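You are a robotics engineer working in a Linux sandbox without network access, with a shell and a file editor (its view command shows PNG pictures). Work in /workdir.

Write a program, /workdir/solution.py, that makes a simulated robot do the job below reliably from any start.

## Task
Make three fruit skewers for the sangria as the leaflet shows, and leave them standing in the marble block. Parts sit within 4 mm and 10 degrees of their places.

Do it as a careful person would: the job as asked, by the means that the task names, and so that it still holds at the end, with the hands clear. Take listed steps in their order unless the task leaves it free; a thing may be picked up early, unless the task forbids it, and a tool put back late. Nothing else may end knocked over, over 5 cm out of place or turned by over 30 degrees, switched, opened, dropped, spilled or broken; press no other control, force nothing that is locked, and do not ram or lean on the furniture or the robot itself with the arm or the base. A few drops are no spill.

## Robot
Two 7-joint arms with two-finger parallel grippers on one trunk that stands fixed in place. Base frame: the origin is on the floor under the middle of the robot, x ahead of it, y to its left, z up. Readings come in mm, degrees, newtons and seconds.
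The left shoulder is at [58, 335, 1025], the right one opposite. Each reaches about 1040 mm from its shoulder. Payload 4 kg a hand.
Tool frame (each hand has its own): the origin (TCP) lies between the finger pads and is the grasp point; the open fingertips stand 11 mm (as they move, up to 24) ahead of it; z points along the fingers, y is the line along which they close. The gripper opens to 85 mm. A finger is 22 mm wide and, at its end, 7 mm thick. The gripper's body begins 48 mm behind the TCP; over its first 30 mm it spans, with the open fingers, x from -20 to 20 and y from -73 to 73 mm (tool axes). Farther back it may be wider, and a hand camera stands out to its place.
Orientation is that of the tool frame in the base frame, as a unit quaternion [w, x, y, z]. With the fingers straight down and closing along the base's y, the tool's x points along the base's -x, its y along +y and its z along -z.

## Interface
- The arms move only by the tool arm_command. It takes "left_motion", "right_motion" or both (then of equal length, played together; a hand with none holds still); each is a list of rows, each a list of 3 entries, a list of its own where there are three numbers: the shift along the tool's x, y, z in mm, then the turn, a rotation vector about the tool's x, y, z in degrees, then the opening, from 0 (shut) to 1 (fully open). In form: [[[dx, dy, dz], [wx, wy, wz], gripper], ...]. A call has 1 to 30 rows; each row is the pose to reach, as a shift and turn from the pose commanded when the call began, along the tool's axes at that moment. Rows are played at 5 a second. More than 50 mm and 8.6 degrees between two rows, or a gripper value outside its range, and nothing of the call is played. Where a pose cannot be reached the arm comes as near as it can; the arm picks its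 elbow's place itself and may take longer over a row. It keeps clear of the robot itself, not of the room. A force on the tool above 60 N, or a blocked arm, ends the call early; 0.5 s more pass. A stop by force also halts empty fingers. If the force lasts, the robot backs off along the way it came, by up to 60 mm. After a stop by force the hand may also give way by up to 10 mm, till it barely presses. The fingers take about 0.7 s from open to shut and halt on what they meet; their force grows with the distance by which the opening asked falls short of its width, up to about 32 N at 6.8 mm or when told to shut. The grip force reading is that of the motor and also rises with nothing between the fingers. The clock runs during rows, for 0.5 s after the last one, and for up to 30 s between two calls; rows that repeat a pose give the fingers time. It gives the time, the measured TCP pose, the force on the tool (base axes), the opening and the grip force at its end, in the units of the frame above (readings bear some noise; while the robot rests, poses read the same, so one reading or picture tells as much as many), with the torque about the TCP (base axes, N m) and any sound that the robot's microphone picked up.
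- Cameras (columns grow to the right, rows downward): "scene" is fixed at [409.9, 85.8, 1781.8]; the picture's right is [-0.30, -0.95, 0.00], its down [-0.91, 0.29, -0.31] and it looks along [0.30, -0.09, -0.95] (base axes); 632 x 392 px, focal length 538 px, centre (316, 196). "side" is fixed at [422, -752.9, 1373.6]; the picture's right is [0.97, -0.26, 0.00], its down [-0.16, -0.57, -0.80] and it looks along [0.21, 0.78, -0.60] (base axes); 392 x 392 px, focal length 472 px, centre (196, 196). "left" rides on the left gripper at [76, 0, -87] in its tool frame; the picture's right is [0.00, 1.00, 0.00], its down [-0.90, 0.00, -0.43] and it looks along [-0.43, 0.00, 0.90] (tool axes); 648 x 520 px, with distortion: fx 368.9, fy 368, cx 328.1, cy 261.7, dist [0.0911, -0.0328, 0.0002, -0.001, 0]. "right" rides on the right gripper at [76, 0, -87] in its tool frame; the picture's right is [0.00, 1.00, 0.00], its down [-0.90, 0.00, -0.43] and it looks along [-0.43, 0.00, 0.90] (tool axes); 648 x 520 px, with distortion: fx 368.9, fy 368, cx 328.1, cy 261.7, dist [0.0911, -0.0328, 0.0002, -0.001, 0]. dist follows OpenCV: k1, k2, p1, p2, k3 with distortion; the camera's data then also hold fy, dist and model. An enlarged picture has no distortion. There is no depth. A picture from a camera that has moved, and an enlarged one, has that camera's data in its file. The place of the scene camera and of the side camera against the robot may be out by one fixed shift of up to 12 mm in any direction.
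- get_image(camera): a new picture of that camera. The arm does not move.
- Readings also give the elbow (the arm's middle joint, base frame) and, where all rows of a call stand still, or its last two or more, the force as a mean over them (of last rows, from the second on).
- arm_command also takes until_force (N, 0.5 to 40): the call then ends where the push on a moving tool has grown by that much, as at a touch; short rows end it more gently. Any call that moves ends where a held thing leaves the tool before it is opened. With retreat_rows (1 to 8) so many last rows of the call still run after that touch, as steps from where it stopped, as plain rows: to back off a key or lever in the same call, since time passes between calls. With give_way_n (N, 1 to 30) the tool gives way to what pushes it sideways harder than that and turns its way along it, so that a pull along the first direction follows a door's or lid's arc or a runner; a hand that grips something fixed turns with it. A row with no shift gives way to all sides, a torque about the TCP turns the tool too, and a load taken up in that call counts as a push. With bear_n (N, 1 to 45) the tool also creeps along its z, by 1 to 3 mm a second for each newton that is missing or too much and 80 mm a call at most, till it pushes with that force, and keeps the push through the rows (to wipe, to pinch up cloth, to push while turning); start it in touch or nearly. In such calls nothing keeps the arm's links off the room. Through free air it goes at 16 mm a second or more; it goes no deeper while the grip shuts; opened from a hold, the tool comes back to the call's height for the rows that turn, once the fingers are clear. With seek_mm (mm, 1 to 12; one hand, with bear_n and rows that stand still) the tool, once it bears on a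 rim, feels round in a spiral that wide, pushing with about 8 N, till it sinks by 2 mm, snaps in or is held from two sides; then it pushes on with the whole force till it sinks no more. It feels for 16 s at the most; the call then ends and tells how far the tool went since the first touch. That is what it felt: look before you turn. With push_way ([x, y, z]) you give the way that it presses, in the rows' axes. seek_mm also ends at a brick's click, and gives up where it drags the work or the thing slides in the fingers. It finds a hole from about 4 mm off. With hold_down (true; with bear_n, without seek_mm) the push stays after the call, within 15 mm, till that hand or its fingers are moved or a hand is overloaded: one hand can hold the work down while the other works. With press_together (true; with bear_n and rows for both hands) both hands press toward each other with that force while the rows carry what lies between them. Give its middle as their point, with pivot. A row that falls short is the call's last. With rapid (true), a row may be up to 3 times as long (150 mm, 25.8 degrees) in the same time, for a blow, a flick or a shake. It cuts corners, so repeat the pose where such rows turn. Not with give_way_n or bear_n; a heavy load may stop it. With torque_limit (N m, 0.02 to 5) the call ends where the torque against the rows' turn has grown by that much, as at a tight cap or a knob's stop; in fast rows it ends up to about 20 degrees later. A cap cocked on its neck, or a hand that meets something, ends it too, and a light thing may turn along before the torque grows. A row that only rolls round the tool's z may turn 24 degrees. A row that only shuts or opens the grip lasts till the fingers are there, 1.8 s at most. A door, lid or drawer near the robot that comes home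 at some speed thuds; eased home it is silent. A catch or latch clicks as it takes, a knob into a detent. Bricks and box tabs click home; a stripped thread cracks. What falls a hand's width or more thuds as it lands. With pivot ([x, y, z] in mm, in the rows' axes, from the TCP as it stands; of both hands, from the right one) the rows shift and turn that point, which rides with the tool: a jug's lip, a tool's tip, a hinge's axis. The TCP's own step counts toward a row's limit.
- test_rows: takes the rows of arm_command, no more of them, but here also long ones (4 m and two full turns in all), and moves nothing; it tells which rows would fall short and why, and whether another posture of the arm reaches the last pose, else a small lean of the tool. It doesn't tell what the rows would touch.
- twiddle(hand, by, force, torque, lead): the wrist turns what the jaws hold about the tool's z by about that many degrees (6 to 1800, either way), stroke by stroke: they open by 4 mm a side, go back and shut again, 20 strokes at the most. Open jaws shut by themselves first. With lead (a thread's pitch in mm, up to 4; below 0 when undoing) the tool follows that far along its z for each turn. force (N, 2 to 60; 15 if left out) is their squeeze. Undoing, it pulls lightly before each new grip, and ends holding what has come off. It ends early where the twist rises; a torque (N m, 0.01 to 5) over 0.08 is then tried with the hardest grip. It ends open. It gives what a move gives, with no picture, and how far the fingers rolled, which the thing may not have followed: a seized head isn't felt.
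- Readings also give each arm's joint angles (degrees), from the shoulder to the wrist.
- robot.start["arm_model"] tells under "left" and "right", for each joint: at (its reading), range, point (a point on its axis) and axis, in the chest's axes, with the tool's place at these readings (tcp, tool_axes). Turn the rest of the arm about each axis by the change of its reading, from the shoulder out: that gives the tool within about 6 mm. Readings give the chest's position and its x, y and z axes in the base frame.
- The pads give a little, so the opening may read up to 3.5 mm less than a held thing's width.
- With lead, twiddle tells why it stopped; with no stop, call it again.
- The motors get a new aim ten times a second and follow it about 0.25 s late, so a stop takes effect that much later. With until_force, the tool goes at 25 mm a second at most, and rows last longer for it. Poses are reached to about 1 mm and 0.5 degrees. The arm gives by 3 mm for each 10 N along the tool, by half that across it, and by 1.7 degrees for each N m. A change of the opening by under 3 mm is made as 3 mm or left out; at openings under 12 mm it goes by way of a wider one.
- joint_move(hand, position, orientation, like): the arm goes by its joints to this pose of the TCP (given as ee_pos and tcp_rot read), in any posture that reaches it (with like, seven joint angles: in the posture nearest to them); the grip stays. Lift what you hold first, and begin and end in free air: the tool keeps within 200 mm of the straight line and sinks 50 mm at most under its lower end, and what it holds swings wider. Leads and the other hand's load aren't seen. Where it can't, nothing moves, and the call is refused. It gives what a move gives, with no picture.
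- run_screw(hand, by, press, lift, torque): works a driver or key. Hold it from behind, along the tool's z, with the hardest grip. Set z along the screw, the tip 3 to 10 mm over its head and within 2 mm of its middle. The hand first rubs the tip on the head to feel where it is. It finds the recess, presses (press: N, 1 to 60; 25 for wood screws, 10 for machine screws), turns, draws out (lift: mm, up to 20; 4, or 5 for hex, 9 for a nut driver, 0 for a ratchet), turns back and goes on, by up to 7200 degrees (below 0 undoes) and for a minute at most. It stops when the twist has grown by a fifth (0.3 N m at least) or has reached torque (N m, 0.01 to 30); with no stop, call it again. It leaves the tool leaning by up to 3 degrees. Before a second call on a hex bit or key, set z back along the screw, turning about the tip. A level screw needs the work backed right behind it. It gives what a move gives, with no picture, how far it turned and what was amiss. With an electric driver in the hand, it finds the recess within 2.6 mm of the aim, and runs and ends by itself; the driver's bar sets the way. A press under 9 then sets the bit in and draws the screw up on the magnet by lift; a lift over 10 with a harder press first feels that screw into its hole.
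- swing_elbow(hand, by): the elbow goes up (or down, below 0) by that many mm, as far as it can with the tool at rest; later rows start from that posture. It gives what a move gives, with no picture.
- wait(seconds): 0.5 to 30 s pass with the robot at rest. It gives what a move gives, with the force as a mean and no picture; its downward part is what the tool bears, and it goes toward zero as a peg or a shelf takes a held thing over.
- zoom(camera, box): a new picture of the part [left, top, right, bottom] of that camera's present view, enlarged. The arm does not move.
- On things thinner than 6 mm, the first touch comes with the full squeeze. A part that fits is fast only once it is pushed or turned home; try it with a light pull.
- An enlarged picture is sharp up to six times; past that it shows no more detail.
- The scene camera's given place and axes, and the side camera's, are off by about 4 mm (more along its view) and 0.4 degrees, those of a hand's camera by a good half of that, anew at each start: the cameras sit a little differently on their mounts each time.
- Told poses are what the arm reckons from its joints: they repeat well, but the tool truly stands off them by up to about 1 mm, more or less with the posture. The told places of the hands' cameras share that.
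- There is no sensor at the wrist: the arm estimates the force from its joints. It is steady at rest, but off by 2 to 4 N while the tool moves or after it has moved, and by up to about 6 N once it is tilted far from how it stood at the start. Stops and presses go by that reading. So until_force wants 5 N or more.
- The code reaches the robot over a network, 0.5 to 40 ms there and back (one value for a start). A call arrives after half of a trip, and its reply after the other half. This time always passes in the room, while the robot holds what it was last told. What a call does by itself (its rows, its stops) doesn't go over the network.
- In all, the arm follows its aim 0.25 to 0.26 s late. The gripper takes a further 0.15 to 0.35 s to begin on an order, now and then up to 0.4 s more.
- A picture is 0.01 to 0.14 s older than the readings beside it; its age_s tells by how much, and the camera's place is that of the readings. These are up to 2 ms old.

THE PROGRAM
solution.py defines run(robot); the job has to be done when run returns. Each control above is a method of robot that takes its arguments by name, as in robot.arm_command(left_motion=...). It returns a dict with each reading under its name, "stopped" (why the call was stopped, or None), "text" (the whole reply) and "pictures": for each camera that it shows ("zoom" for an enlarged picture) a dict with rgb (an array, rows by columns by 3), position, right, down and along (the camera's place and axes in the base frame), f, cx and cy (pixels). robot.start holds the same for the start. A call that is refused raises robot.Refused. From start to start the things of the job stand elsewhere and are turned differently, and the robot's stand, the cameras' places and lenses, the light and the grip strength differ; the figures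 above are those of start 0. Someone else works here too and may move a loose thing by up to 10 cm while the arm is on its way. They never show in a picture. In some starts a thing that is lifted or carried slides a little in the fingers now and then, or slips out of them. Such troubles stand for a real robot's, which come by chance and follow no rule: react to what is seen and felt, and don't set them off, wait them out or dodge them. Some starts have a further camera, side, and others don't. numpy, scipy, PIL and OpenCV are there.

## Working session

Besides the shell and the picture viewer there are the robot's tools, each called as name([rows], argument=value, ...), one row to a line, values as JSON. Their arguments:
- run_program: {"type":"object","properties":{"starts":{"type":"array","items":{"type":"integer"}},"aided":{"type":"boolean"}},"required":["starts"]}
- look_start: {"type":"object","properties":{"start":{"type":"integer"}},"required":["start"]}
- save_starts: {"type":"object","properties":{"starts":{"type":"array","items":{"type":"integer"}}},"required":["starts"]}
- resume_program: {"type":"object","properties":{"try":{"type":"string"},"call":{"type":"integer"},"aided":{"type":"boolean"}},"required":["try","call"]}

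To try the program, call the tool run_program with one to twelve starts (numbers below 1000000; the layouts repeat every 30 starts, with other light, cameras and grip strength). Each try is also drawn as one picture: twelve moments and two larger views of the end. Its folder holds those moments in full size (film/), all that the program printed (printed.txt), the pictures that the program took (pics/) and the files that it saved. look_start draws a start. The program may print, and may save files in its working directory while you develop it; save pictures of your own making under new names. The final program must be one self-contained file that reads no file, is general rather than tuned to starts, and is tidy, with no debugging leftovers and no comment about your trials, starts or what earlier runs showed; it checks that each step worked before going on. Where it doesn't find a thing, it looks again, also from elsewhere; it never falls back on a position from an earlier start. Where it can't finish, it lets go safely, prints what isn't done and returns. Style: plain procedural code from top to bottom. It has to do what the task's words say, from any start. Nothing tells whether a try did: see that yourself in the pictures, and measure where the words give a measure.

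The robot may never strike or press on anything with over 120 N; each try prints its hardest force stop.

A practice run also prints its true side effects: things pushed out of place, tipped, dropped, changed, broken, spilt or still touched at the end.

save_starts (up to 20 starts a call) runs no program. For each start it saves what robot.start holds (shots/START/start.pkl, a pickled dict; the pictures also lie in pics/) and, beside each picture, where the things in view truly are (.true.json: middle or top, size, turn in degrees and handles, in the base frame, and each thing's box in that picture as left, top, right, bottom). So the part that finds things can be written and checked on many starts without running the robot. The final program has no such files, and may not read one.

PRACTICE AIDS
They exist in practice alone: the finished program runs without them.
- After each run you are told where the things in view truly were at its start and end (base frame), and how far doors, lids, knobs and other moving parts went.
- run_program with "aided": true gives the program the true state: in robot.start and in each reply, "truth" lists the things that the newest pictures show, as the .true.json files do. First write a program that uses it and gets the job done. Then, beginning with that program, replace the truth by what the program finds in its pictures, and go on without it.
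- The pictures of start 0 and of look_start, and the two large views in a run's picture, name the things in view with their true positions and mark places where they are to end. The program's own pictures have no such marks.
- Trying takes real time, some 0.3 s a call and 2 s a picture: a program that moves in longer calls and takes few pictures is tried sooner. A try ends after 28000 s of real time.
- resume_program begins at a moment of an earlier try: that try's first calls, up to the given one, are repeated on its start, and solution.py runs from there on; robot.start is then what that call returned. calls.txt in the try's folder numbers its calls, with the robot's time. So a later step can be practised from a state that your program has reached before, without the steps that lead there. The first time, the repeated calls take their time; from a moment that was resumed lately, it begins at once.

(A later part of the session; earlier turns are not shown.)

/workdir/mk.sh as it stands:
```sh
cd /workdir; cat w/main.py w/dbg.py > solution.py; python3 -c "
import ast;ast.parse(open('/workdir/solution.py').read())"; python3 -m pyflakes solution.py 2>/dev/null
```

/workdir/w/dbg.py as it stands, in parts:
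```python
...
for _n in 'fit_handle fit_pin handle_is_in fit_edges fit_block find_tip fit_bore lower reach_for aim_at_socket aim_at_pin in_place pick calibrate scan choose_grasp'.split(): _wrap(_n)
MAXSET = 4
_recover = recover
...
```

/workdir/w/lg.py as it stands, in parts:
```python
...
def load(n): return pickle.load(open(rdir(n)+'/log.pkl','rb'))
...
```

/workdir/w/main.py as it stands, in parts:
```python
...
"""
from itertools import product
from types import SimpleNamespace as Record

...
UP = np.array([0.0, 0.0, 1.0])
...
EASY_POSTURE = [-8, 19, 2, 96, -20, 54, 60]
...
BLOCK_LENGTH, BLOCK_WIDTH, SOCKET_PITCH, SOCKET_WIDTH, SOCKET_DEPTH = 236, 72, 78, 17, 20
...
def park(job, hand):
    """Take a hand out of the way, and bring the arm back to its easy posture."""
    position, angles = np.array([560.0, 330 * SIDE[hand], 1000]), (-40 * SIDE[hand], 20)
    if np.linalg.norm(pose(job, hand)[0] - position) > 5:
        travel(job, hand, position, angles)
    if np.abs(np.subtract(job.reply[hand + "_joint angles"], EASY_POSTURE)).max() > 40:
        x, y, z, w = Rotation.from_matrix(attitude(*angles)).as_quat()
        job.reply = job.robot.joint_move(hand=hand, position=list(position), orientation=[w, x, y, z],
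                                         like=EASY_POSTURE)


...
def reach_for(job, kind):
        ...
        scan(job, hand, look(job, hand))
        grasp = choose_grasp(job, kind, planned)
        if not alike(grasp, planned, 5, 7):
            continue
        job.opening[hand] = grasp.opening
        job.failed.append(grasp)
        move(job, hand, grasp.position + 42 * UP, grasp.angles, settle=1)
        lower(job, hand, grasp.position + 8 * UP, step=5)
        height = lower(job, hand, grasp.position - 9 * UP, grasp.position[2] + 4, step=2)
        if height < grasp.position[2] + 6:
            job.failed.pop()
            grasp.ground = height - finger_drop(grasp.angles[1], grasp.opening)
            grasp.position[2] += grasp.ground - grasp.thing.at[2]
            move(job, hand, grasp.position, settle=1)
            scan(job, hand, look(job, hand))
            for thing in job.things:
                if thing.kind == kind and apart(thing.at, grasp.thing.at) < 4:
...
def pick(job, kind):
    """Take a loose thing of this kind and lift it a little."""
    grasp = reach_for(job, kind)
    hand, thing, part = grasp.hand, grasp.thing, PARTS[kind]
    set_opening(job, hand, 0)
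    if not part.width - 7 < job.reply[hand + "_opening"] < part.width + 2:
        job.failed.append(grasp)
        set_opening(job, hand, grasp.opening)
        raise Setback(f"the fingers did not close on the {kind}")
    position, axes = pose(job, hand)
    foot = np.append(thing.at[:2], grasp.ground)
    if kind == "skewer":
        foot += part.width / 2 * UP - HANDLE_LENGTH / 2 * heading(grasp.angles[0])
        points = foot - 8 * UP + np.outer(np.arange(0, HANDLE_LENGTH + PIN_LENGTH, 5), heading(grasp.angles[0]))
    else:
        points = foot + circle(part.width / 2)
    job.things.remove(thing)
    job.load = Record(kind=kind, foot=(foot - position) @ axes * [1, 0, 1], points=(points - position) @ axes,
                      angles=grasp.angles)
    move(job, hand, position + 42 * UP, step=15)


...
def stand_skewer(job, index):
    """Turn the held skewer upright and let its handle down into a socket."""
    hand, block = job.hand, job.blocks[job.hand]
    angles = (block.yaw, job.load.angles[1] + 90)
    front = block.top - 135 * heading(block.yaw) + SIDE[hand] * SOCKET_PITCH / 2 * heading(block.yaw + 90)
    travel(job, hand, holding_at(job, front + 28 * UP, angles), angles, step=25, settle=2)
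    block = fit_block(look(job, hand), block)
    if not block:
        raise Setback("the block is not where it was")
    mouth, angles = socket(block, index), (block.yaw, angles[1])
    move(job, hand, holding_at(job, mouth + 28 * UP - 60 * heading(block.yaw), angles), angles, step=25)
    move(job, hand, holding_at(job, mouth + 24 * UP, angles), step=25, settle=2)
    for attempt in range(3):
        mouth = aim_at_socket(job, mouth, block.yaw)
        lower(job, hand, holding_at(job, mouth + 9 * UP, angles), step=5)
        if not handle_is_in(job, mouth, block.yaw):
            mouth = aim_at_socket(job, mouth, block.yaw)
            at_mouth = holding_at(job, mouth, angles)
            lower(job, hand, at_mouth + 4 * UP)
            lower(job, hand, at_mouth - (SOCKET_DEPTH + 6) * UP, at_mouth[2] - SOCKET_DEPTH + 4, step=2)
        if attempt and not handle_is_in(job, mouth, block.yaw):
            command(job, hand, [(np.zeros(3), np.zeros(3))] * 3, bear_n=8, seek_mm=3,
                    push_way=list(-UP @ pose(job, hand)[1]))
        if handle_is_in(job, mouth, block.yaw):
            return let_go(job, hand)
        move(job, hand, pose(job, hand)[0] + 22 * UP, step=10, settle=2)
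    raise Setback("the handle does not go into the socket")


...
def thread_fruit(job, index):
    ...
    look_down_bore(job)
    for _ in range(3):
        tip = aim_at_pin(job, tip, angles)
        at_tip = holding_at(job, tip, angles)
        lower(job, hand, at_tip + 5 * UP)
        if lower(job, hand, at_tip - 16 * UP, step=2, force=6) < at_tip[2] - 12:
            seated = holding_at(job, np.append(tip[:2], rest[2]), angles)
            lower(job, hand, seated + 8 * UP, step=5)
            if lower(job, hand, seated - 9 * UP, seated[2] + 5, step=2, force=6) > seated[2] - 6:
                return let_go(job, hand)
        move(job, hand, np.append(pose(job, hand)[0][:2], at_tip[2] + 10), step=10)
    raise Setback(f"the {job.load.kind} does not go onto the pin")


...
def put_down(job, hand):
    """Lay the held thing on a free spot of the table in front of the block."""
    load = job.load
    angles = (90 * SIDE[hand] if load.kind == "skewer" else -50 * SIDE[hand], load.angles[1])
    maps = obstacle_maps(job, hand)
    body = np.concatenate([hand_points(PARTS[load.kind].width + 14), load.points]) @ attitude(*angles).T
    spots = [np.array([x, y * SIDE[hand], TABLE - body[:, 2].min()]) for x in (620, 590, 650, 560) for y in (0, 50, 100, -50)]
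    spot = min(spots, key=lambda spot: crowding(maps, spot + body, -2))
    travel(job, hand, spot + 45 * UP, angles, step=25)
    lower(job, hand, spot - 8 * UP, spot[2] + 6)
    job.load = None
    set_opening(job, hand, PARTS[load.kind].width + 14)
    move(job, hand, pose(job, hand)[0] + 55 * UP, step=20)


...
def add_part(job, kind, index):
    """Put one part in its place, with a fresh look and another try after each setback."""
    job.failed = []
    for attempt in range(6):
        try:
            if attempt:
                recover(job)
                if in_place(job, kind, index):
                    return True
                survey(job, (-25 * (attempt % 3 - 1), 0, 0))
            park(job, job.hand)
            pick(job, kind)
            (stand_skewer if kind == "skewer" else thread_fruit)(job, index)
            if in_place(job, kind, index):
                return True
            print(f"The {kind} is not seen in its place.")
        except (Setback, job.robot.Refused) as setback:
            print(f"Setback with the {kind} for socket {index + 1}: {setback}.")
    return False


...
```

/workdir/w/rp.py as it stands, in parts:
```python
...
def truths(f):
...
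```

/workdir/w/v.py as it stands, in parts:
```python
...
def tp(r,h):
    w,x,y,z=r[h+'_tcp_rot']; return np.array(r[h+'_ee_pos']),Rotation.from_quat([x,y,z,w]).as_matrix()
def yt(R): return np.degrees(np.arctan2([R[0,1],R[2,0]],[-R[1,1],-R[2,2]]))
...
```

View /workdir/w/o.png

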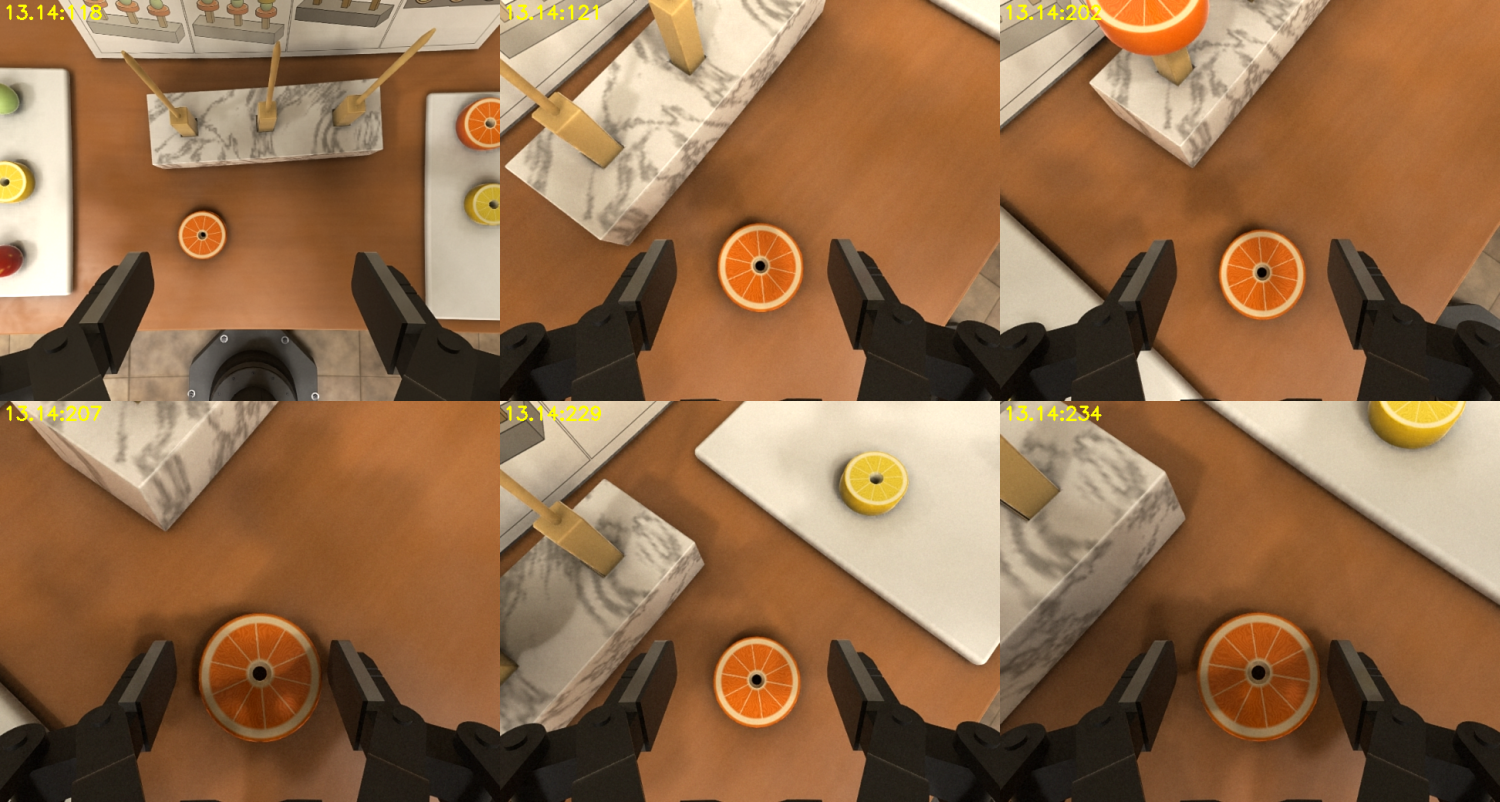

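```bash
cd /workdir/w; python3 - <<'EOF'
s=open('main.py').read()
def rep(a,b):
    global s
    assert s.count(a)==1,(s.count(a),a)
    s=s.replace(a,b)
rep("    job.things.remove(thing)\n","    job.things = [other for other in job.things if other is not thing]\n")
rep("from itertools import product\n","from contextlib import suppress\nfrom itertools import product\n")
rep('''        job.reply = job.robot.joint_move(hand=hand, position=list(position), orientation=[w, x, y, z],
                                         like=EASY_POSTURE)
''','''        with suppress(job.robot.Refused):
            job.reply = job.robot.joint_move(hand=hand, position=list(position), orientation=[w, x, y, z],
                                             like=EASY_POSTURE)
''')
rep("grasp.position - 9 * UP","grasp.position - 14 * UP")
rep("(SOCKET_DEPTH + 6) * UP","(SOCKET_DEPTH + 12) * UP")
rep("seated - 9 * UP","seated - 12 * UP")
rep("spot - 8 * UP","spot - 14 * UP")
rep("for attempt in range(6):","for attempt in range(12):")
open('main.py','w').write(s)
s=open('dbg.py').read()
s=s.replace("MAXSET = 4","MAXSET = 16")
open('dbg.py','w').write(s)
EOF
sh ../mk.sh
```

```text
(no output)
```

run_program(starts=[14,44,74,31,34,3,15,16,17,18,19,104], aided=true)

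```text
start 14: the program ran to its end; ended at 1247 s after 693 calls; force stops 2, the hardest at 66 N; side effects: none; picture: runs/014_start14/film.png
truly, at the start (base frame, mm): marble block middle [754.0, -13.0, 759.0], turned -86.0 degrees; bamboo skewer middle [574.0, 55.0, 748.0], turned 74.0 degrees; orange wheel middle [755.0, -248.0, 755.0], turned 41.0 degrees; melon ball middle [609.0, 355.0, 761.0], turned 155.0 degrees; lemon wheel middle [780.0, 355.0, 755.0], turned -15.0 degrees; cored strawberry middle [583.0, -344.0, 764.0], turned -110.0 degrees; bamboo skewer middle [645.0, 7.0, 748.0], turned -89.0 degrees; orange wheel middle [579.0, -248.0, 755.0], turned -10.0 degrees; melon ball middle [692.0, 357.0, 761.0], turned -39.0 degrees; lemon wheel middle [694.0, 259.0, 755.0], turned -81.0 degrees; cored strawberry middle [611.0, 262.0, 764.0], turned 135.0 degrees; bamboo skewer middle [682.0, 8.0, 748.0], turned 87.0 degrees; orange wheel middle [669.0, -343.0, 755.0], turned -25.0 degrees; melon ball middle [780.0, 262.0, 761.0], turned 108.0 degrees; lemon wheel middle [670.0, -252.0, 755.0], turned 78.0 degrees; cored strawberry middle [754.0, -350.0, 764.0], turned -114.0 degrees
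truly, at the end (base frame, mm): marble block middle [754.0, -13.0, 759.0], turned -86.0 degrees; bamboo skewer middle [754.0, -12.0, 840.0], turned 4.0 degrees; orange wheel middle [755.0, -11.0, 824.0], turned -6.0 degrees; melon ball middle [753.0, -12.0, 842.0], turned -151.0 degrees; lemon wheel middle [749.0, 65.0, 861.0], turned 39.0 degrees; cored strawberry middle [754.0, -12.0, 882.0], turned -156.0 degrees; bamboo skewer middle [749.0, 66.0, 840.0], turned 3.0 degrees; orange wheel middle [749.0, 65.0, 824.0], turned -55.0 degrees; melon ball middle [748.0, 66.0, 842.0], turned 18.0 degrees; lemon wheel middle [754.0, -12.0, 861.0], turned -21.0 degrees; cored strawberry middle [749.0, 66.0, 882.0], turned -171.0 degrees; bamboo skewer middle [702.0, 11.0, 748.0], turned -176.0 degrees; orange wheel middle [669.0, -343.0, 755.0], turned -25.0 degrees; melon ball middle [780.0, 262.0, 761.0], turned 108.0 degrees; lemon wheel middle [670.0, -252.0, 755.0], turned 78.0 degrees; cored strawberry middle [754.0, -350.0, 764.0], turned -114.0 degrees
Setback with the skewer for socket 2: the skewer slipped out of the fingers.
Setback with the skewer for socket 3: the arm fell short of a pose.
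Setback with the skewer for socket 3: the arm fell short of a pose.
Setback with the skewer for socket 3: the arm fell short of a pose.
Setback with the skewer for socket 3: the arm fell short of a pose.
Setback with the skewer for socket 3: the arm fell short of a pose.
Setback with the skewer for socket 3: the arm fell short of a pose.
Setback with the skewer for socket 3: stopped in row 6 (left hand): the force on the tool passed its limit at 66 N (the readings are from after the stop); the commanded pose is now the measured one.
Setback with the skewer for socket 3: the arm fell short of a pose.
Setback with the skewer for socket 3: the arm fell short of a pose.
Setback with the skewer for socket 3: the arm fell short of a pose.
Setback with the skewer for socket 3: the arm fell short of a pose.
Setback with the skewer for socket 3: stopped in row 6 (right hand): the force on the tool passed its limit at 60 N (the readings are from after the stop); the commanded pose is now the measured one.
Skewer 1: done
Skewer 2: done
Skewer 3: not done, it lacks skewer, orange, melon, lemon, strawberry
calls 693 real 781

start 44: the program ran to its end; ended at 816 s after 453 calls; force stops 0; side effects: none; picture: runs/014_start44/film.png
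truly, at the start (base frame, mm): marble block middle [754.0, -13.0, 759.0], turned -86.0 degrees; bamboo skewer middle [574.0, 55.0, 748.0], turned 74.0 degrees; orange wheel middle [755.0, -248.0, 755.0], turned 41.0 degrees; melon ball middle [609.0, 355.0, 761.0], turned 155.0 degrees; lemon wheel middle [780.0, 355.0, 755.0], turned -15.0 degrees; cored strawberry middle [583.0, -344.0, 764.0], turned -110.0 degrees; bamboo skewer middle [645.0, 7.0, 748.0], turned -89.0 degrees; orange wheel middle [579.0, -248.0, 755.0], turned -10.0 degrees; melon ball middle [692.0, 357.0, 761.0], turned -39.0 degrees; lemon wheel middle [694.0, 259.0, 755.0], turned -81.0 degrees; cored strawberry middle [611.0, 262.0, 764.0], turned 135.0 degrees; bamboo skewer middle [682.0, 8.0, 748.0], turned 87.0 degrees; orange wheel middle [669.0, -343.0, 755.0], turned -25.0 degrees; melon ball middle [780.0, 262.0, 761.0], turned 108.0 degrees; lemon wheel middle [670.0, -252.0, 755.0], turned 78.0 degrees; cored strawberry middle [754.0, -350.0, 764.0], turned -114.0 degrees
truly, at the end (base frame, mm): marble block middle [754.0, -13.0, 759.0], turned -86.0 degrees; bamboo skewer middle [759.0, -90.0, 840.0], turned 4.0 degrees; orange wheel middle [755.0, -12.0, 824.0], turned -6.0 degrees; melon ball middle [753.0, -12.0, 842.0], turned -152.0 degrees; lemon wheel middle [749.0, 64.0, 861.0], turned 38.0 degrees; cored strawberry middle [760.0, -91.0, 882.0], turned -157.0 degrees; bamboo skewer middle [749.0, 65.0, 840.0], turned 4.0 degrees; orange wheel middle [748.0, 65.0, 824.0], turned -56.0 degrees; melon ball middle [748.0, 65.0, 842.0], turned 0.0 degrees; lemon wheel middle [754.0, -12.0, 861.0], turned -27.0 degrees; cored strawberry middle [748.0, 64.0, 882.0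], turned -164.0 degrees; bamboo skewer middle [754.0, -12.0, 840.0], turned 4.0 degrees; orange wheel middle [759.0, -90.0, 824.0], turned -77.0 degrees; melon ball middle [759.0, -89.0, 842.0], turned 162.0 degrees; lemon wheel middle [760.0, -90.0, 861.0], turned 32.0 degrees; cored strawberry middle [755.0, -13.0, 882.0], turned -160.0 degrees
Setback with the melon for socket 1: the melon slipped out of the fingers.
Skewer 1: done
Skewer 2: done
Skewer 3: done
calls 453 real 547

start 74: the program ran to its end; ended at 864 s after 479 calls; force stops 0; side effects: none; picture: runs/014_start74/film.png
truly, at the start (base frame, mm): marble block middle [754.0, -13.0, 759.0], turned -86.0 degrees; bamboo skewer middle [574.0, 55.0, 748.0], turned 74.0 degrees; orange wheel middle [755.0, -248.0, 755.0], turned 41.0 degrees; melon ball middle [609.0, 355.0, 761.0], turned 155.0 degrees; lemon wheel middle [780.0, 355.0, 755.0], turned -15.0 degrees; cored strawberry middle [583.0, -344.0, 764.0], turned -110.0 degrees; bamboo skewer middle [645.0, 7.0, 748.0], turned -89.0 degrees; orange wheel middle [579.0, -248.0, 755.0], turned -10.0 degrees; melon ball middle [692.0, 357.0, 761.0], turned -39.0 degrees; lemon wheel middle [694.0, 259.0, 755.0], turned -81.0 degrees; cored strawberry middle [611.0, 262.0, 764.0], turned 135.0 degrees; bamboo skewer middle [682.0, 8.0, 748.0], turned 87.0 degrees; orange wheel middle [669.0, -343.0, 755.0], turned -25.0 degrees; melon ball middle [780.0, 262.0, 761.0], turned 108.0 degrees; lemon wheel middle [670.0, -252.0, 755.0], turned 78.0 degrees; cored strawberry middle [754.0, -350.0, 764.0], turned -114.0 degrees
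truly, at the end (base frame, mm): marble block middle [754.0, -13.0, 759.0], turned -86.0 degrees; bamboo skewer middle [759.0, -90.0, 840.0], turned 3.0 degrees; orange wheel middle [754.0, -11.0, 824.0], turned -6.0 degrees; melon ball middle [753.0, -12.0, 842.0], turned -152.0 degrees; lemon wheel middle [749.0, 65.0, 861.0], turned 38.0 degrees; cored strawberry middle [760.0, -90.0, 882.0], turned -86.0 degrees; bamboo skewer middle [749.0, 66.0, 840.0], turned 4.0 degrees; orange wheel middle [748.0, 66.0, 824.0], turned -55.0 degrees; melon ball middle [748.0, 66.0, 842.0], turned 16.0 degrees; lemon wheel middle [754.0, -13.0, 861.0], turned -27.0 degrees; cored strawberry middle [750.0, 65.0, 882.0], turned -171.0 degrees; bamboo skewer middle [754.0, -12.0, 840.0], turned 4.0 degrees; orange wheel middle [759.0, -90.0, 824.0], turned -78.0 degrees; melon ball middle [759.0, -90.0, 842.0], turned 162.0 degrees; lemon wheel middle [759.0, -90.0, 861.0], turned 31.0 degrees; cored strawberry middle [754.0, -12.0, 882.0], turned -160.0 degrees
Setback with the strawberry for socket 2: the strawberry slipped out of the fingers.
Setback with the strawberry for socket 3: no loose strawberry is seen.
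Setback with the strawberry for socket 3: no loose strawberry is seen.
Skewer 1: done
Skewer 2: done
Skewer 3: done
calls 479 real 594

start 31: the program ran to its end; ended at 761 s after 430 calls; force stops 0; side effects: none; picture: runs/014_start31/film.png
truly, at the start (base frame, mm): marble block middle [749.0, -27.0, 759.0], turned -89.0 degrees; bamboo skewer middle [584.0, -24.0, 748.0], turned 90.0 degrees; orange wheel middle [763.0, -249.0, 755.0], turned 39.0 degrees; melon ball middle [606.0, 301.0, 761.0], turned 151.0 degrees; lemon wheel middle [777.0, 289.0, 755.0], turned -19.0 degrees; cored strawberry middle [590.0, -341.0, 764.0], turned -111.0 degrees; bamboo skewer middle [631.0, 35.0, 748.0], turned -95.0 degrees; orange wheel middle [587.0, -245.0, 755.0], turned -11.0 degrees; melon ball middle [689.0, 297.0, 761.0], turned -43.0 degrees; lemon wheel middle [684.0, 198.0, 755.0], turned -85.0 degrees; cored strawberry middle [601.0, 208.0, 764.0], turned 131.0 degrees; bamboo skewer middle [681.0, 10.0, 748.0], turned 86.0 degrees; orange wheel middle [675.0, -342.0, 755.0], turned -26.0 degrees; melon ball middle [770.0, 196.0, 761.0], turned 104.0 degrees; lemon wheel middle [678.0, -251.0, 755.0], turned 77.0 degrees; cored strawberry middle [759.0, -350.0, 764.0], turned -116.0 degrees
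truly, at the end (base frame, mm): marble block middle [749.0, -27.0, 759.0], turned -89.0 degrees; bamboo skewer middle [749.0, -28.0, 840.0], turned 1.0 degrees; orange wheel middle [747.0, 50.0, 824.0], turned -11.0 degrees; melon ball middle [747.0, 51.0, 842.0], turned -159.0 degrees; lemon wheel middle [747.0, 50.0, 861.0], turned 31.0 degrees; cored strawberry middle [749.0, -28.0, 882.0], turned -160.0 degrees; bamboo skewer middle [747.0, 50.0, 840.0], turned 1.0 degrees; orange wheel middle [748.0, -29.0, 824.0], turned -58.0 degrees; melon ball middle [748.0, -28.0, 842.0], turned 9.0 degrees; lemon wheel middle [749.0, -28.0, 861.0], turned -34.0 degrees; cored strawberry middle [748.0, 50.0, 882.0], turned -178.0 degrees; bamboo skewer middle [750.0, -106.0, 840.0], turned 1.0 degrees; orange wheel middle [751.0, -106.0, 824.0], turned -75.0 degrees; melon ball middle [751.0, -106.0, 842.0], turned 156.0 degrees; lemon wheel middle [750.0, -105.0, 861.0], turned 27.0 degrees; cored strawberry middle [750.0, -106.0, 882.0], turned -164.0 degrees
Skewer 1: done
Skewer 2: done
Skewer 3: done
calls 430 real 549

start 34: the program ran to its end; ended at 748 s after 425 calls; force stops 0; side effects: none; picture: runs/014_start34/film.png
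truly, at the start (base frame, mm): marble block middle [753.0, 20.0, 759.0], turned -96.0 degrees; bamboo skewer middle [578.0, -62.0, 748.0], turned 84.0 degrees; orange wheel middle [760.0, -231.0, 755.0], turned 38.0 degrees; melon ball middle [615.0, 341.0, 761.0], turned 155.0 degrees; lemon wheel middle [787.0, 341.0, 755.0], turned -15.0 degrees; cored strawberry middle [585.0, -320.0, 764.0], turned -112.0 degrees; bamboo skewer middle [629.0, -1.0, 748.0], turned -88.0 degrees; orange wheel middle [584.0, -224.0, 755.0], turned -12.0 degrees; melon ball middle [698.0, 343.0, 761.0], turned -39.0 degrees; lemon wheel middle [700.0, 244.0, 755.0], turned -81.0 degrees; cored strawberry middle [617.0, 248.0, 764.0], turned 135.0 degrees; bamboo skewer middle [671.0, 7.0, 748.0], turned 91.0 degrees; orange wheel middle [670.0, -323.0, 755.0], turned -27.0 degrees; melon ball middle [787.0, 248.0, 761.0], turned 108.0 degrees; lemon wheel middle [675.0, -232.0, 755.0], turned 76.0 degrees; cored strawberry middle [755.0, -332.0, 764.0], turned -117.0 degrees
truly, at the end (base frame, mm): marble block middle [753.0, 20.0, 759.0], turned -96.0 degrees; bamboo skewer middle [744.0, -58.0, 840.0], turned -6.0 degrees; orange wheel middle [752.0, 20.0, 824.0], turned -21.0 degrees; melon ball middle [751.0, 21.0, 842.0], turned -161.0 degrees; lemon wheel middle [761.0, 98.0, 861.0], turned 28.0 degrees; cored strawberry middle [751.0, 20.0, 882.0], turned -168.0 degrees; bamboo skewer middle [752.0, 20.0, 840.0], turned -6.0 degrees; orange wheel middle [761.0, 98.0, 824.0], turned -68.0 degrees; melon ball middle [760.0, 98.0, 842.0], turned 6.0 degrees; lemon wheel middle [753.0, 20.0, 861.0], turned -32.0 degrees; cored strawberry middle [761.0, 98.0, 882.0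], turned 180.0 degrees; bamboo skewer middle [761.0, 98.0, 840.0], turned -6.0 degrees; orange wheel middle [744.0, -59.0, 824.0], turned -84.0 degrees; melon ball middle [743.0, -59.0, 842.0], turned 152.0 degrees; lemon wheel middle [744.0, -58.0, 861.0], turned 19.0 degrees; cored strawberry middle [745.0, -58.0, 882.0], turned -169.0 degrees
Skewer 1: done
Skewer 2: done
Skewer 3: done
calls 425 real 538

start 3: the program ran to its end; ended at 763 s after 431 calls; force stops 0; side effects: none; picture: runs/014_start3/film.png
truly, at the start (base frame, mm): marble block middle [782.0, -14.0, 759.0], turned -88.0 degrees; bamboo skewer middle [572.0, -17.0, 748.0], turned 103.0 degrees; orange wheel middle [763.0, -233.0, 755.0], turned 39.0 degrees; melon ball middle [605.0, 326.0, 761.0], turned 157.0 degrees; lemon wheel middle [777.0, 330.0, 755.0], turned -14.0 degrees; cored strawberry middle [589.0, -323.0, 764.0], turned -111.0 degrees; bamboo skewer middle [635.0, -43.0, 748.0], turned -92.0 degrees; orange wheel middle [588.0, -227.0, 755.0], turned -12.0 degrees; melon ball middle [689.0, 329.0, 761.0], turned -37.0 degrees; lemon wheel middle [693.0, 231.0, 755.0], turned -80.0 degrees; cored strawberry middle [610.0, 233.0, 764.0], turned 137.0 degrees; bamboo skewer middle [711.0, 48.0, 748.0], turned 91.0 degrees; orange wheel middle [674.0, -325.0, 755.0], turned -27.0 degrees; melon ball middle [779.0, 237.0, 761.0], turned 109.0 degrees; lemon wheel middle [678.0, -234.0, 755.0], turned 77.0 degrees; cored strawberry middle [759.0, -334.0, 764.0], turned -116.0 degrees
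truly, at the end (base frame, mm): marble block middle [782.0, -14.0, 759.0], turned -88.0 degrees; bamboo skewer middle [782.0, -14.0, 840.0], turned 2.0 degrees; orange wheel middle [782.0, -14.0, 824.0], turned -10.0 degrees; melon ball middle [781.0, -14.0, 842.0], turned -152.0 degrees; lemon wheel middle [780.0, 65.0, 861.0], turned 37.0 degrees; cored strawberry middle [782.0, -14.0, 882.0], turned -159.0 degrees; bamboo skewer middle [779.0, 64.0, 840.0], turned 2.0 degrees; orange wheel middle [780.0, 65.0, 824.0], turned -59.0 degrees; melon ball middle [779.0, 64.0, 842.0], turned 15.0 degrees; lemon wheel middle [782.0, -14.0, 861.0], turned -28.0 degrees; cored strawberry middle [780.0, 64.0, 882.0], turned -171.0 degrees; bamboo skewer middle [784.0, -91.0, 840.0], turned 2.0 degrees; orange wheel middle [784.0, -91.0, 824.0], turned -75.0 degrees; melon ball middle [782.0, -92.0, 842.0], turned 162.0 degrees; lemon wheel middle [784.0, -91.0, 861.0], turned 28.0 degrees; cored strawberry middle [784.0, -91.0, 882.0], turned -164.0 degrees
Skewer 1: done
Skewer 2: done
Skewer 3: done
calls 431 real 534

start 15: the program ran to its end; ended at 746 s after 426 calls; force stops 0; side effects: none; picture: runs/014_start15/film.png
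truly, at the start (base frame, mm): marble block middle [764.0, -23.0, 759.0], turned -78.0 degrees; bamboo skewer middle [574.0, 28.0, 748.0], turned 81.0 degrees; orange wheel middle [766.0, -244.0, 755.0], turned 41.0 degrees; melon ball middle [590.0, 336.0, 761.0], turned 160.0 degrees; lemon wheel middle [761.0, 348.0, 755.0], turned -11.0 degrees; cored strawberry middle [595.0, -340.0, 764.0], turned -110.0 degrees; bamboo skewer middle [625.0, -65.0, 748.0], turned -88.0 degrees; orange wheel middle [591.0, -244.0, 755.0], turned -10.0 degrees; melon ball middle [673.0, 343.0, 761.0], turned -34.0 degrees; lemon wheel middle [682.0, 245.0, 755.0], turned -77.0 degrees; cored strawberry middle [599.0, 243.0, 764.0], turned 140.0 degrees; bamboo skewer middle [671.0, 81.0, 748.0], turned 95.0 degrees; orange wheel middle [680.0, -339.0, 755.0], turned -25.0 degrees; melon ball middle [768.0, 256.0, 761.0], turned 112.0 degrees; lemon wheel middle [681.0, -248.0, 755.0], turned 78.0 degrees; cored strawberry middle [765.0, -345.0, 764.0], turned -114.0 degrees
truly, at the end (base frame, mm): marble block middle [764.0, -23.0, 759.0], turned -78.0 degrees; bamboo skewer middle [781.0, -98.0, 840.0], turned 12.0 degrees; orange wheel middle [748.0, 53.0, 824.0], turned 3.0 degrees; melon ball middle [763.0, -22.0, 842.0], turned -137.0 degrees; lemon wheel middle [748.0, 54.0, 861.0], turned 52.0 degrees; cored strawberry middle [765.0, -22.0, 882.0], turned -148.0 degrees; bamboo skewer middle [764.0, -22.0, 840.0], turned 12.0 degrees; orange wheel middle [763.0, -22.0, 824.0], turned -47.0 degrees; melon ball middle [747.0, 54.0, 842.0], turned 29.0 degrees; lemon wheel middle [764.0, -22.0, 861.0], turned -14.0 degrees; cored strawberry middle [748.0, 54.0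, 882.0], turned -158.0 degrees; bamboo skewer middle [749.0, 54.0, 840.0], turned 12.0 degrees; orange wheel middle [781.0, -99.0, 824.0], turned -63.0 degrees; melon ball middle [781.0, -98.0, 842.0], turned 174.0 degrees; lemon wheel middle [780.0, -99.0, 861.0], turned 41.0 degrees; cored strawberry middle [781.0, -98.0, 882.0], turned -151.0 degrees
Skewer 1: done
Skewer 2: done
Skewer 3: done
calls 426 real 529

start 16: the program ran to its end; ended at 1331 s after 729 calls; force stops 0; side effects: none; picture: runs/014_start16/film.png
truly, at the start (base frame, mm): marble block middle [778.0, 16.0, 759.0], turned -93.0 degrees; bamboo skewer middle [552.0, -25.0, 748.0], turned 89.0 degrees; orange wheel middle [757.0, -257.0, 755.0], turned 43.0 degrees; melon ball middle [609.0, 314.0, 761.0], turned 158.0 degrees; lemon wheel middle [781.0, 321.0, 755.0], turned -13.0 degrees; cored strawberry middle [591.0, -362.0, 764.0], turned -107.0 degrees; bamboo skewer middle [620.0, 47.0, 748.0], turned -103.0 degrees; orange wheel middle [581.0, -266.0, 755.0], turned -7.0 degrees; melon ball middle [692.0, 319.0, 761.0], turned -36.0 degrees; lemon wheel middle [698.0, 221.0, 755.0], turned -79.0 degrees; cored strawberry middle [615.0, 221.0, 764.0], turned 138.0 degrees; bamboo skewer middle [687.0, -19.0, 748.0], turned 86.0 degrees; orange wheel middle [676.0, -357.0, 755.0], turned -22.0 degrees; melon ball middle [784.0, 228.0, 761.0], turned 110.0 degrees; lemon wheel middle [672.0, -266.0, 755.0], turned 81.0 degrees; cored strawberry middle [761.0, -359.0, 764.0], turned -112.0 degrees
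truly, at the end (base frame, mm): marble block middle [778.0, 16.0, 759.0], turned -93.0 degrees; bamboo skewer middle [774.0, -61.0, 840.0], turned -3.0 degrees; orange wheel middle [779.0, 16.0, 824.0], turned 1.0 degrees; melon ball middle [778.0, 17.0, 842.0], turned -155.0 degrees; lemon wheel middle [782.0, 94.0, 861.0], turned 43.0 degrees; cored strawberry middle [591.0, -362.0, 764.0], turned -107.0 degrees; bamboo skewer middle [779.0, 17.0, 840.0], turned -2.0 degrees; orange wheel middle [781.0, 95.0, 824.0], turned -59.0 degrees; melon ball middle [781.0, 94.0, 842.0], turned 12.0 degrees; lemon wheel middle [779.0, 16.0, 861.0], turned -31.0 degrees; cored strawberry middle [782.0, 95.0, 882.0], turned -175.0 degrees; bamboo skewer middle [782.0, 94.0, 840.0], turned -3.0 degrees; orange wheel middle [774.0, -61.0, 824.0], turned -74.0 degrees; melon ball middle [644.0, -379.0, 764.0], turned -56.0 degrees; lemon wheel middle [672.0, -266.0, 755.0], turned 81.0 degrees; cored strawberry middle [779.0, 17.0, 882.0], turned -134.0 degrees
Setback with the melon for socket 3: the melon slipped out of the fingers.
Setback with the melon for socket 3: the melon slipped out of the fingers.
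Setback with the melon for socket 3: the fingers did not close on the melon.
Setback with the melon for socket 3: the melon does not sit in the fingers as it should.
Setback with the melon for socket 3: the fingers did not close on the melon.
Setback with the melon for socket 3: the melon does not sit in the fingers as it should.
Setback with the melon for socket 3: the melon does not sit in the fingers as it should.
Setback with the melon for socket 3: the melon does not sit in the fingers as it should.
Setback with the melon for socket 3: the melon does not sit in the fingers as it should.
Setback with the melon for socket 3: the melon does not sit in the fingers as it should.
Setback with the melon for socket 3: the melon does not sit in the fingers as it should.
Setback with the melon for socket 3: the melon does not sit in the fingers as it should.
Setback with the strawberry for socket 2: the arm fell short of a pose.
Skewer 1: done
Skewer 2: done
Skewer 3: not done, it lacks melon, lemon, strawberry
calls 729 real 886

start 17: the program ran to its end; ended at 796 s after 449 calls; force stops 0; side effects: none; picture: runs/014_start17/film.png
truly, at the start (base frame, mm): marble block middle [760.0, 17.0, 759.0], turned -101.0 degrees; bamboo skewer middle [570.0, -34.0, 748.0], turned 99.0 degrees; orange wheel middle [774.0, -203.0, 755.0], turned 39.0 degrees; melon ball middle [613.0, 335.0, 761.0], turned 148.0 degrees; lemon wheel middle [783.0, 314.0, 755.0], turned -22.0 degrees; cored strawberry middle [600.0, -293.0, 764.0], turned -111.0 degrees; bamboo skewer middle [629.0, 55.0, 748.0], turned -89.0 degrees; orange wheel middle [598.0, -197.0, 755.0], turned -12.0 degrees; melon ball middle [696.0, 326.0, 761.0], turned -46.0 degrees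; lemon wheel middle [686.0, 229.0, 755.0], turned -88.0 degrees; cored strawberry middle [604.0, 243.0, 764.0], turned 128.0 degrees; bamboo skewer middle [669.0, 30.0, 748.0], turned 94.0 degrees; orange wheel middle [685.0, -295.0, 755.0], turned -27.0 degrees; melon ball middle [772.0, 222.0, 761.0], turned 101.0 degrees; lemon wheel middle [689.0, -204.0, 755.0], turned 77.0 degrees; cored strawberry middle [770.0, -304.0, 764.0], turned -116.0 degrees
truly, at the end (base frame, mm): marble block middle [760.0, 17.0, 759.0], turned -101.0 degrees; bamboo skewer middle [744.0, -60.0, 840.0], turned -11.0 degrees; orange wheel middle [760.0, 18.0, 824.0], turned -22.0 degrees; melon ball middle [773.0, 94.0, 842.0], turned -173.0 degrees; lemon wheel middle [775.0, 94.0, 861.0], turned 8.0 degrees; cored strawberry middle [760.0, 18.0, 882.0], turned -172.0 degrees; bamboo skewer middle [760.0, 17.0, 840.0], turned -10.0 degrees; orange wheel middle [774.0, 94.0, 824.0], turned -66.0 degrees; melon ball middle [760.0, 18.0, 842.0], turned -5.0 degrees; lemon wheel middle [760.0, 18.0, 861.0], turned -50.0 degrees; cored strawberry middle [773.0, 94.0, 882.0], turned 166.0 degrees; bamboo skewer middle [774.0, 94.0, 840.0], turned -11.0 degrees; orange wheel middle [744.0, -60.0, 824.0], turned -94.0 degrees; melon ball middle [743.0, -60.0, 842.0], turned 140.0 degrees; lemon wheel middle [745.0, -60.0, 861.0], turned 15.0 degrees; cored strawberry middle [745.0, -60.0, 882.0], turned -177.0 degrees
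Setback with the lemon for socket 1: the lemon slipped out of the fingers.
Skewer 1: done
Skewer 2: done
Skewer 3: done
calls 449 real 565

start 18: the program ran to its end; ended at 1064 s after 598 calls; force stops 0; side effects: none; picture: runs/014_start18/film.png
truly, at the start (base frame, mm): marble block middle [775.0, -10.0, 759.0], turned -82.0 degrees; bamboo skewer middle [577.0, 63.0, 748.0], turned 99.0 degrees; orange wheel middle [762.0, -205.0, 755.0], turned 48.0 degrees; melon ball middle [588.0, 339.0, 761.0], turned 161.0 degrees; lemon wheel middle [759.0, 355.0, 755.0], turned -10.0 degrees; cored strawberry middle [604.0, -322.0, 764.0], turned -103.0 degrees; bamboo skewer middle [638.0, -5.0, 748.0], turned -91.0 degrees; orange wheel middle [588.0, -227.0, 755.0], turned -3.0 degrees; melon ball middle [671.0, 349.0, 761.0], turned -33.0 degrees; lemon wheel middle [682.0, 251.0, 755.0], turned -76.0 degrees; cored strawberry middle [599.0, 247.0, 764.0], turned 141.0 degrees; bamboo skewer middle [679.0, -43.0, 748.0], turned 86.0 degrees; orange wheel middle [689.0, -310.0, 755.0], turned -18.0 degrees; melon ball middle [767.0, 263.0, 761.0], turned 113.0 degrees; lemon wheel middle [678.0, -220.0, 755.0], turned 86.0 degrees; cored strawberry middle [774.0, -306.0, 764.0], turned -107.0 degrees
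truly, at the end (base frame, mm): marble block middle [775.0, -10.0, 759.0], turned -82.0 degrees; bamboo skewer middle [786.0, -87.0, 840.0], turned 8.0 degrees; orange wheel middle [764.0, 68.0, 824.0], turned 7.0 degrees; melon ball middle [774.0, -10.0, 842.0], turned -141.0 degrees; lemon wheel middle [764.0, 68.0, 861.0], turned 49.0 degrees; cored strawberry middle [786.0, -87.0, 882.0], turned -154.0 degrees; bamboo skewer middle [775.0, -9.0, 840.0], turned 8.0 degrees; orange wheel middle [775.0, -10.0, 824.0], turned -45.0 degrees; melon ball middle [763.0, 68.0, 842.0], turned 26.0 degrees; lemon wheel middle [775.0, -9.0, 861.0], turned -17.0 degrees; cored strawberry middle [764.0, 67.0, 882.0], turned -158.0 degrees; bamboo skewer middle [764.0, 68.0, 840.0], turned 8.0 degrees; orange wheel middle [787.0, -87.0, 824.0], turned -47.0 degrees; melon ball middle [785.0, -87.0, 842.0], turned 170.0 degrees; lemon wheel middle [786.0, -87.0, 861.0], turned 72.0 degrees; cored strawberry middle [775.0, -10.0, 882.0], turned -148.0 degrees
Setback with the skewer for socket 3: no loose skewer is seen.
Setback with the skewer for socket 3: no loose skewer is seen.
Setback with the skewer for socket 3: no loose skewer is seen.
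Setback with the skewer for socket 3: no loose skewer is seen.
Setback with the skewer for socket 3: no loose skewer is seen.
Setback with the skewer for socket 3: no loose skewer is seen.
Setback with the orange for socket 3: the orange slipped out of the fingers.
Setback with the lemon for socket 3: the lemon slipped out of the fingers.
Setback with the strawberry for socket 3: the strawberry slipped out of the fingers.
Skewer 1: done
Skewer 2: done
Skewer 3: done
calls 598 real 728

start 19: the program ran to its end; ended at 815 s after 456 calls; force stops 0; side effects: none; picture: runs/014_start19/film.png
truly, at the start (base frame, mm): marble block middle [742.0, -1.0, 759.0], turned -90.0 degrees; bamboo skewer middle [564.0, 11.0, 748.0], turned 89.0 degrees; orange wheel middle [768.0, -214.0, 755.0], turned 40.0 degrees; melon ball middle [585.0, 356.0, 761.0], turned 155.0 degrees; lemon wheel middle [757.0, 353.0, 755.0], turned -16.0 degrees; cored strawberry middle [597.0, -309.0, 764.0], turned -110.0 degrees; bamboo skewer middle [623.0, 1.0, 748.0], turned -96.0 degrees; orange wheel middle [592.0, -213.0, 755.0], turned -10.0 degrees; melon ball middle [668.0, 356.0, 761.0], turned -39.0 degrees; lemon wheel middle [669.0, 257.0, 755.0], turned -82.0 degrees; cored strawberry middle [586.0, 263.0, 764.0], turned 134.0 degrees; bamboo skewer middle [674.0, 12.0, 748.0], turned 94.0 degrees; orange wheel middle [682.0, -308.0, 755.0], turned -25.0 degrees; melon ball middle [755.0, 260.0, 761.0], turned 107.0 degrees; lemon wheel middle [683.0, -217.0, 755.0], turned 78.0 degrees; cored strawberry middle [767.0, -315.0, 764.0], turned -115.0 degrees
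truly, at the end (base frame, mm): marble block middle [742.0, -1.0, 759.0], turned -90.0 degrees; bamboo skewer middle [742.0, -78.0, 840.0], turned 0.0 degrees; orange wheel middle [741.0, -1.0, 824.0], turned -10.0 degrees; melon ball middle [742.0, -1.0, 842.0], turned -156.0 degrees; lemon wheel middle [743.0, 78.0, 861.0], turned 25.0 degrees; cored strawberry middle [742.0, -1.0, 882.0], turned -160.0 degrees; bamboo skewer middle [743.0, 78.0, 840.0], turned 0.0 degrees; orange wheel middle [742.0, 78.0, 824.0], turned -60.0 degrees; melon ball middle [743.0, 78.0, 842.0], turned 10.0 degrees; lemon wheel middle [743.0, -2.0, 861.0], turned -33.0 degrees; cored strawberry middle [743.0, 78.0, 882.0], turned -176.0 degrees; bamboo skewer middle [742.0, -1.0, 840.0], turned 0.0 degrees; orange wheel middle [742.0, -79.0, 824.0], turned -75.0 degrees; melon ball middle [741.0, -78.0, 842.0], turned 158.0 degrees; lemon wheel middle [742.0, -78.0, 861.0], turned 27.0 degrees; cored strawberry middle [742.0, -78.0, 882.0], turned -164.0 degrees
Setback with the lemon for socket 1: the lemon slipped out of the fingers.
Skewer 1: done
Skewer 2: done
Skewer 3: done
calls 456 real 562

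start 104: the program ran to its end; ended at 781 s after 443 calls; force stops 0; side effects: none; picture: runs/014_start104/film.png
truly, at the start (base frame, mm): marble block middle [754.0, -13.0, 759.0], turned -86.0 degrees; bamboo skewer middle [574.0, 55.0, 748.0], turned 74.0 degrees; orange wheel middle [755.0, -248.0, 755.0], turned 41.0 degrees; melon ball middle [609.0, 355.0, 761.0], turned 155.0 degrees; lemon wheel middle [780.0, 355.0, 755.0], turned -15.0 degrees; cored strawberry middle [583.0, -344.0, 764.0], turned -110.0 degrees; bamboo skewer middle [645.0, 7.0, 748.0], turned -89.0 degrees; orange wheel middle [579.0, -248.0, 755.0], turned -10.0 degrees; melon ball middle [692.0, 357.0, 761.0], turned -39.0 degrees; lemon wheel middle [694.0, 259.0, 755.0], turned -81.0 degrees; cored strawberry middle [611.0, 262.0, 764.0], turned 135.0 degrees; bamboo skewer middle [682.0, 8.0, 748.0], turned 87.0 degrees; orange wheel middle [669.0, -343.0, 755.0], turned -25.0 degrees; melon ball middle [780.0, 262.0, 761.0], turned 108.0 degrees; lemon wheel middle [670.0, -252.0, 755.0], turned 78.0 degrees; cored strawberry middle [754.0, -350.0, 764.0], turned -114.0 degrees
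truly, at the end (base frame, mm): marble block middle [754.0, -13.0, 759.0], turned -86.0 degrees; bamboo skewer middle [754.0, -13.0, 840.0], turned 4.0 degrees; orange wheel middle [749.0, 66.0, 824.0], turned -7.0 degrees; melon ball middle [754.0, -13.0, 842.0], turned -151.0 degrees; lemon wheel middle [749.0, 66.0, 861.0], turned 38.0 degrees; cored strawberry middle [755.0, -13.0, 882.0], turned -156.0 degrees; bamboo skewer middle [749.0, 66.0, 840.0], turned 4.0 degrees; orange wheel middle [755.0, -13.0, 824.0], turned -55.0 degrees; melon ball middle [749.0, 66.0, 842.0], turned 15.0 degrees; lemon wheel middle [754.0, -12.0, 861.0], turned -27.0 degrees; cored strawberry middle [749.0, 66.0, 882.0], turned -171.0 degrees; bamboo skewer middle [760.0, -91.0, 840.0], turned 4.0 degrees; orange wheel middle [760.0, -91.0, 824.0], turned -71.0 degrees; melon ball middle [759.0, -91.0, 842.0], turned 163.0 degrees; lemon wheel middle [760.0, -91.0, 861.0], turned 32.0 degrees; cored strawberry middle [759.0, -91.0, 882.0], turned -160.0 degrees
Skewer 1: done
Skewer 2: done
Skewer 3: done
calls 443 real 549
```

```bash
cd /workdir/w; cat > sl.py <<'EOF'
"""slips: where the thing was let go and where it came to lie"""
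from rp import *
import glob
np.set_printoptions(precision=0)
for r0 in sys.argv[1].split(','):
  for d in sorted(glob.glob(f'/workdir/runs/{int(r0):03d}_start*')):
    run=r0+'.'+d.split('start')[1]; L=load(run); kind=None; t0=0; calls=[e for e in L if e['t']=='call']
    for i,e in enumerate(L):
        if e['t']=='fn' and e['name']=='pick': kind=e['load'][0]; t0=tl
        if e['t']!='call': continue
        r=e['r']; tl=r.get('time',0)
        if 'left the tool' in (r.get('stopped') or ''):
            h='left' if 'left_motion' in e['kw'] else 'right'; t,R=tp(r,h)
            st='/'.join(s for s in e['stack'] if s not in('g','command','add_part','call','move'))
            before=[x for x in truths(Record(truth=calls[e['n']-3]['r'].get('truth') or [])) if x.kind==kind] if e['n']>3 else []
            seen={}
            for c in [c for c in calls if e['n']<c['n']<e['n']+20 and c['name']=='get_image' and 'survey' in c['stack']]:
                for x in truths(Record(truth=c['r']['truth'])):
                    if x.kind==kind and x.at[2]<815 and not (abs(x.at[1])>190 and x.raw['tilt']==0): seen[tuple(x.at.round())]=x
            print(run,e['n'],kind,f'+{tl-t0:.1f}s',st,r['stopped'][8:18],'of',len(e['kw'][h+'_motion']),'tcp',t,yt(R),'->',[(x.at,int(x.yaw)%360,x.raw['tilt']) for x in seen.values()])
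EOF
timeout 560 python3 sl.py 12,13,14
```

```text
12.1 152 orange +7.3s thread_fruit in row 3 ( of 5 tcp [674. -28. 959.] [ 1. 40.] -> [(array([650., -27., 746.]), 336, 0)]
12.1 465 strawberry +6.1s thread_fruit in row 6 ( of 6 tcp [ 628. -108.  951.] [ 1. 40.] -> [(array([ 624., -108.,  755.]), 216, 0)]
13.14 102 orange +4.1s thread_fruit in row 3 ( of 6 tcp [629.  57. 869.] [ 4. 40.] -> [(array([635.,  57., 746.]), 315, 0)]
13.14 211 orange +5.3s thread_fruit in row 7 ( of 7 tcp [641. -96. 960.] [ 4. 40.] -> [(array([646., -95., 746.]), 30, 0)]
13.14 239 orange +4.5s thread_fruit in row 5 ( of 7 tcp [636. -97. 899.] [ 4. 40.] -> []
13.4 300 lemon +3.5s thread_fruit/travel in row 9 ( of 9 tcp [631.  44. 815.] [-9. 39.] -> [(array([638.,  85., 746.]), 324, 0)]
14.14 49 skewer +0.5s stand_skewer/travel in row 1 ( of 20 tcp [683.  39. 809.] [-92. -22.] -> [(array([588., 105., 748.]), 254, 90), (array([650.,   7., 748.]), 4, 90)]
14.16 250 melon +6.5s thread_fruit in row 6 ( of 6 tcp [651. -56. 961.] [-2. 40.] -> [(array([ 618., -107.,  752.]), 337, 0)]
14.16 279 melon +6.9s thread_fruit in row 4 ( of 5 tcp [708. -59. 962.] [-3. 40.] -> [(array([595.,  25., 755.]), 111, 84)]
14.17 266 melon +50.5s pick in row 3 ( of 3 tcp [779. 319. 817.] [-50.  40.] -> []
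14.18 246 orange +0.9s thread_fruit/travel in row 1 ( of 1 tcp [ 668. -314.  815.] [50. 40.] -> []
14.18 441 lemon +4.3s thread_fruit in row 6 ( of 6 tcp [ 668. -104.  961.] [ 9. 40.] -> [(array([ 673., -101.,  746.]), 14, 0)]
14.18 553 strawberry +0.6s thread_fruit/travel in row 1 ( of 10 tcp [ 600. -323.  816.] [49. 40.] -> []
14.19 268 melon +50.6s pick in row 3 ( of 3 tcp [751. 358. 815.] [-50.  40.] -> []
14.44 183 orange +50.2s pick in row 3 ( of 3 tcp [686. 362. 817.] [-50.  40.] -> []
14.74 378 strawberry +2.9s thread_fruit/travel in row 12  of 14 tcp [622. -85. 817.] [13. 40.] -> [(array([ 602., -133.,  755.]), 220, 0)]
```

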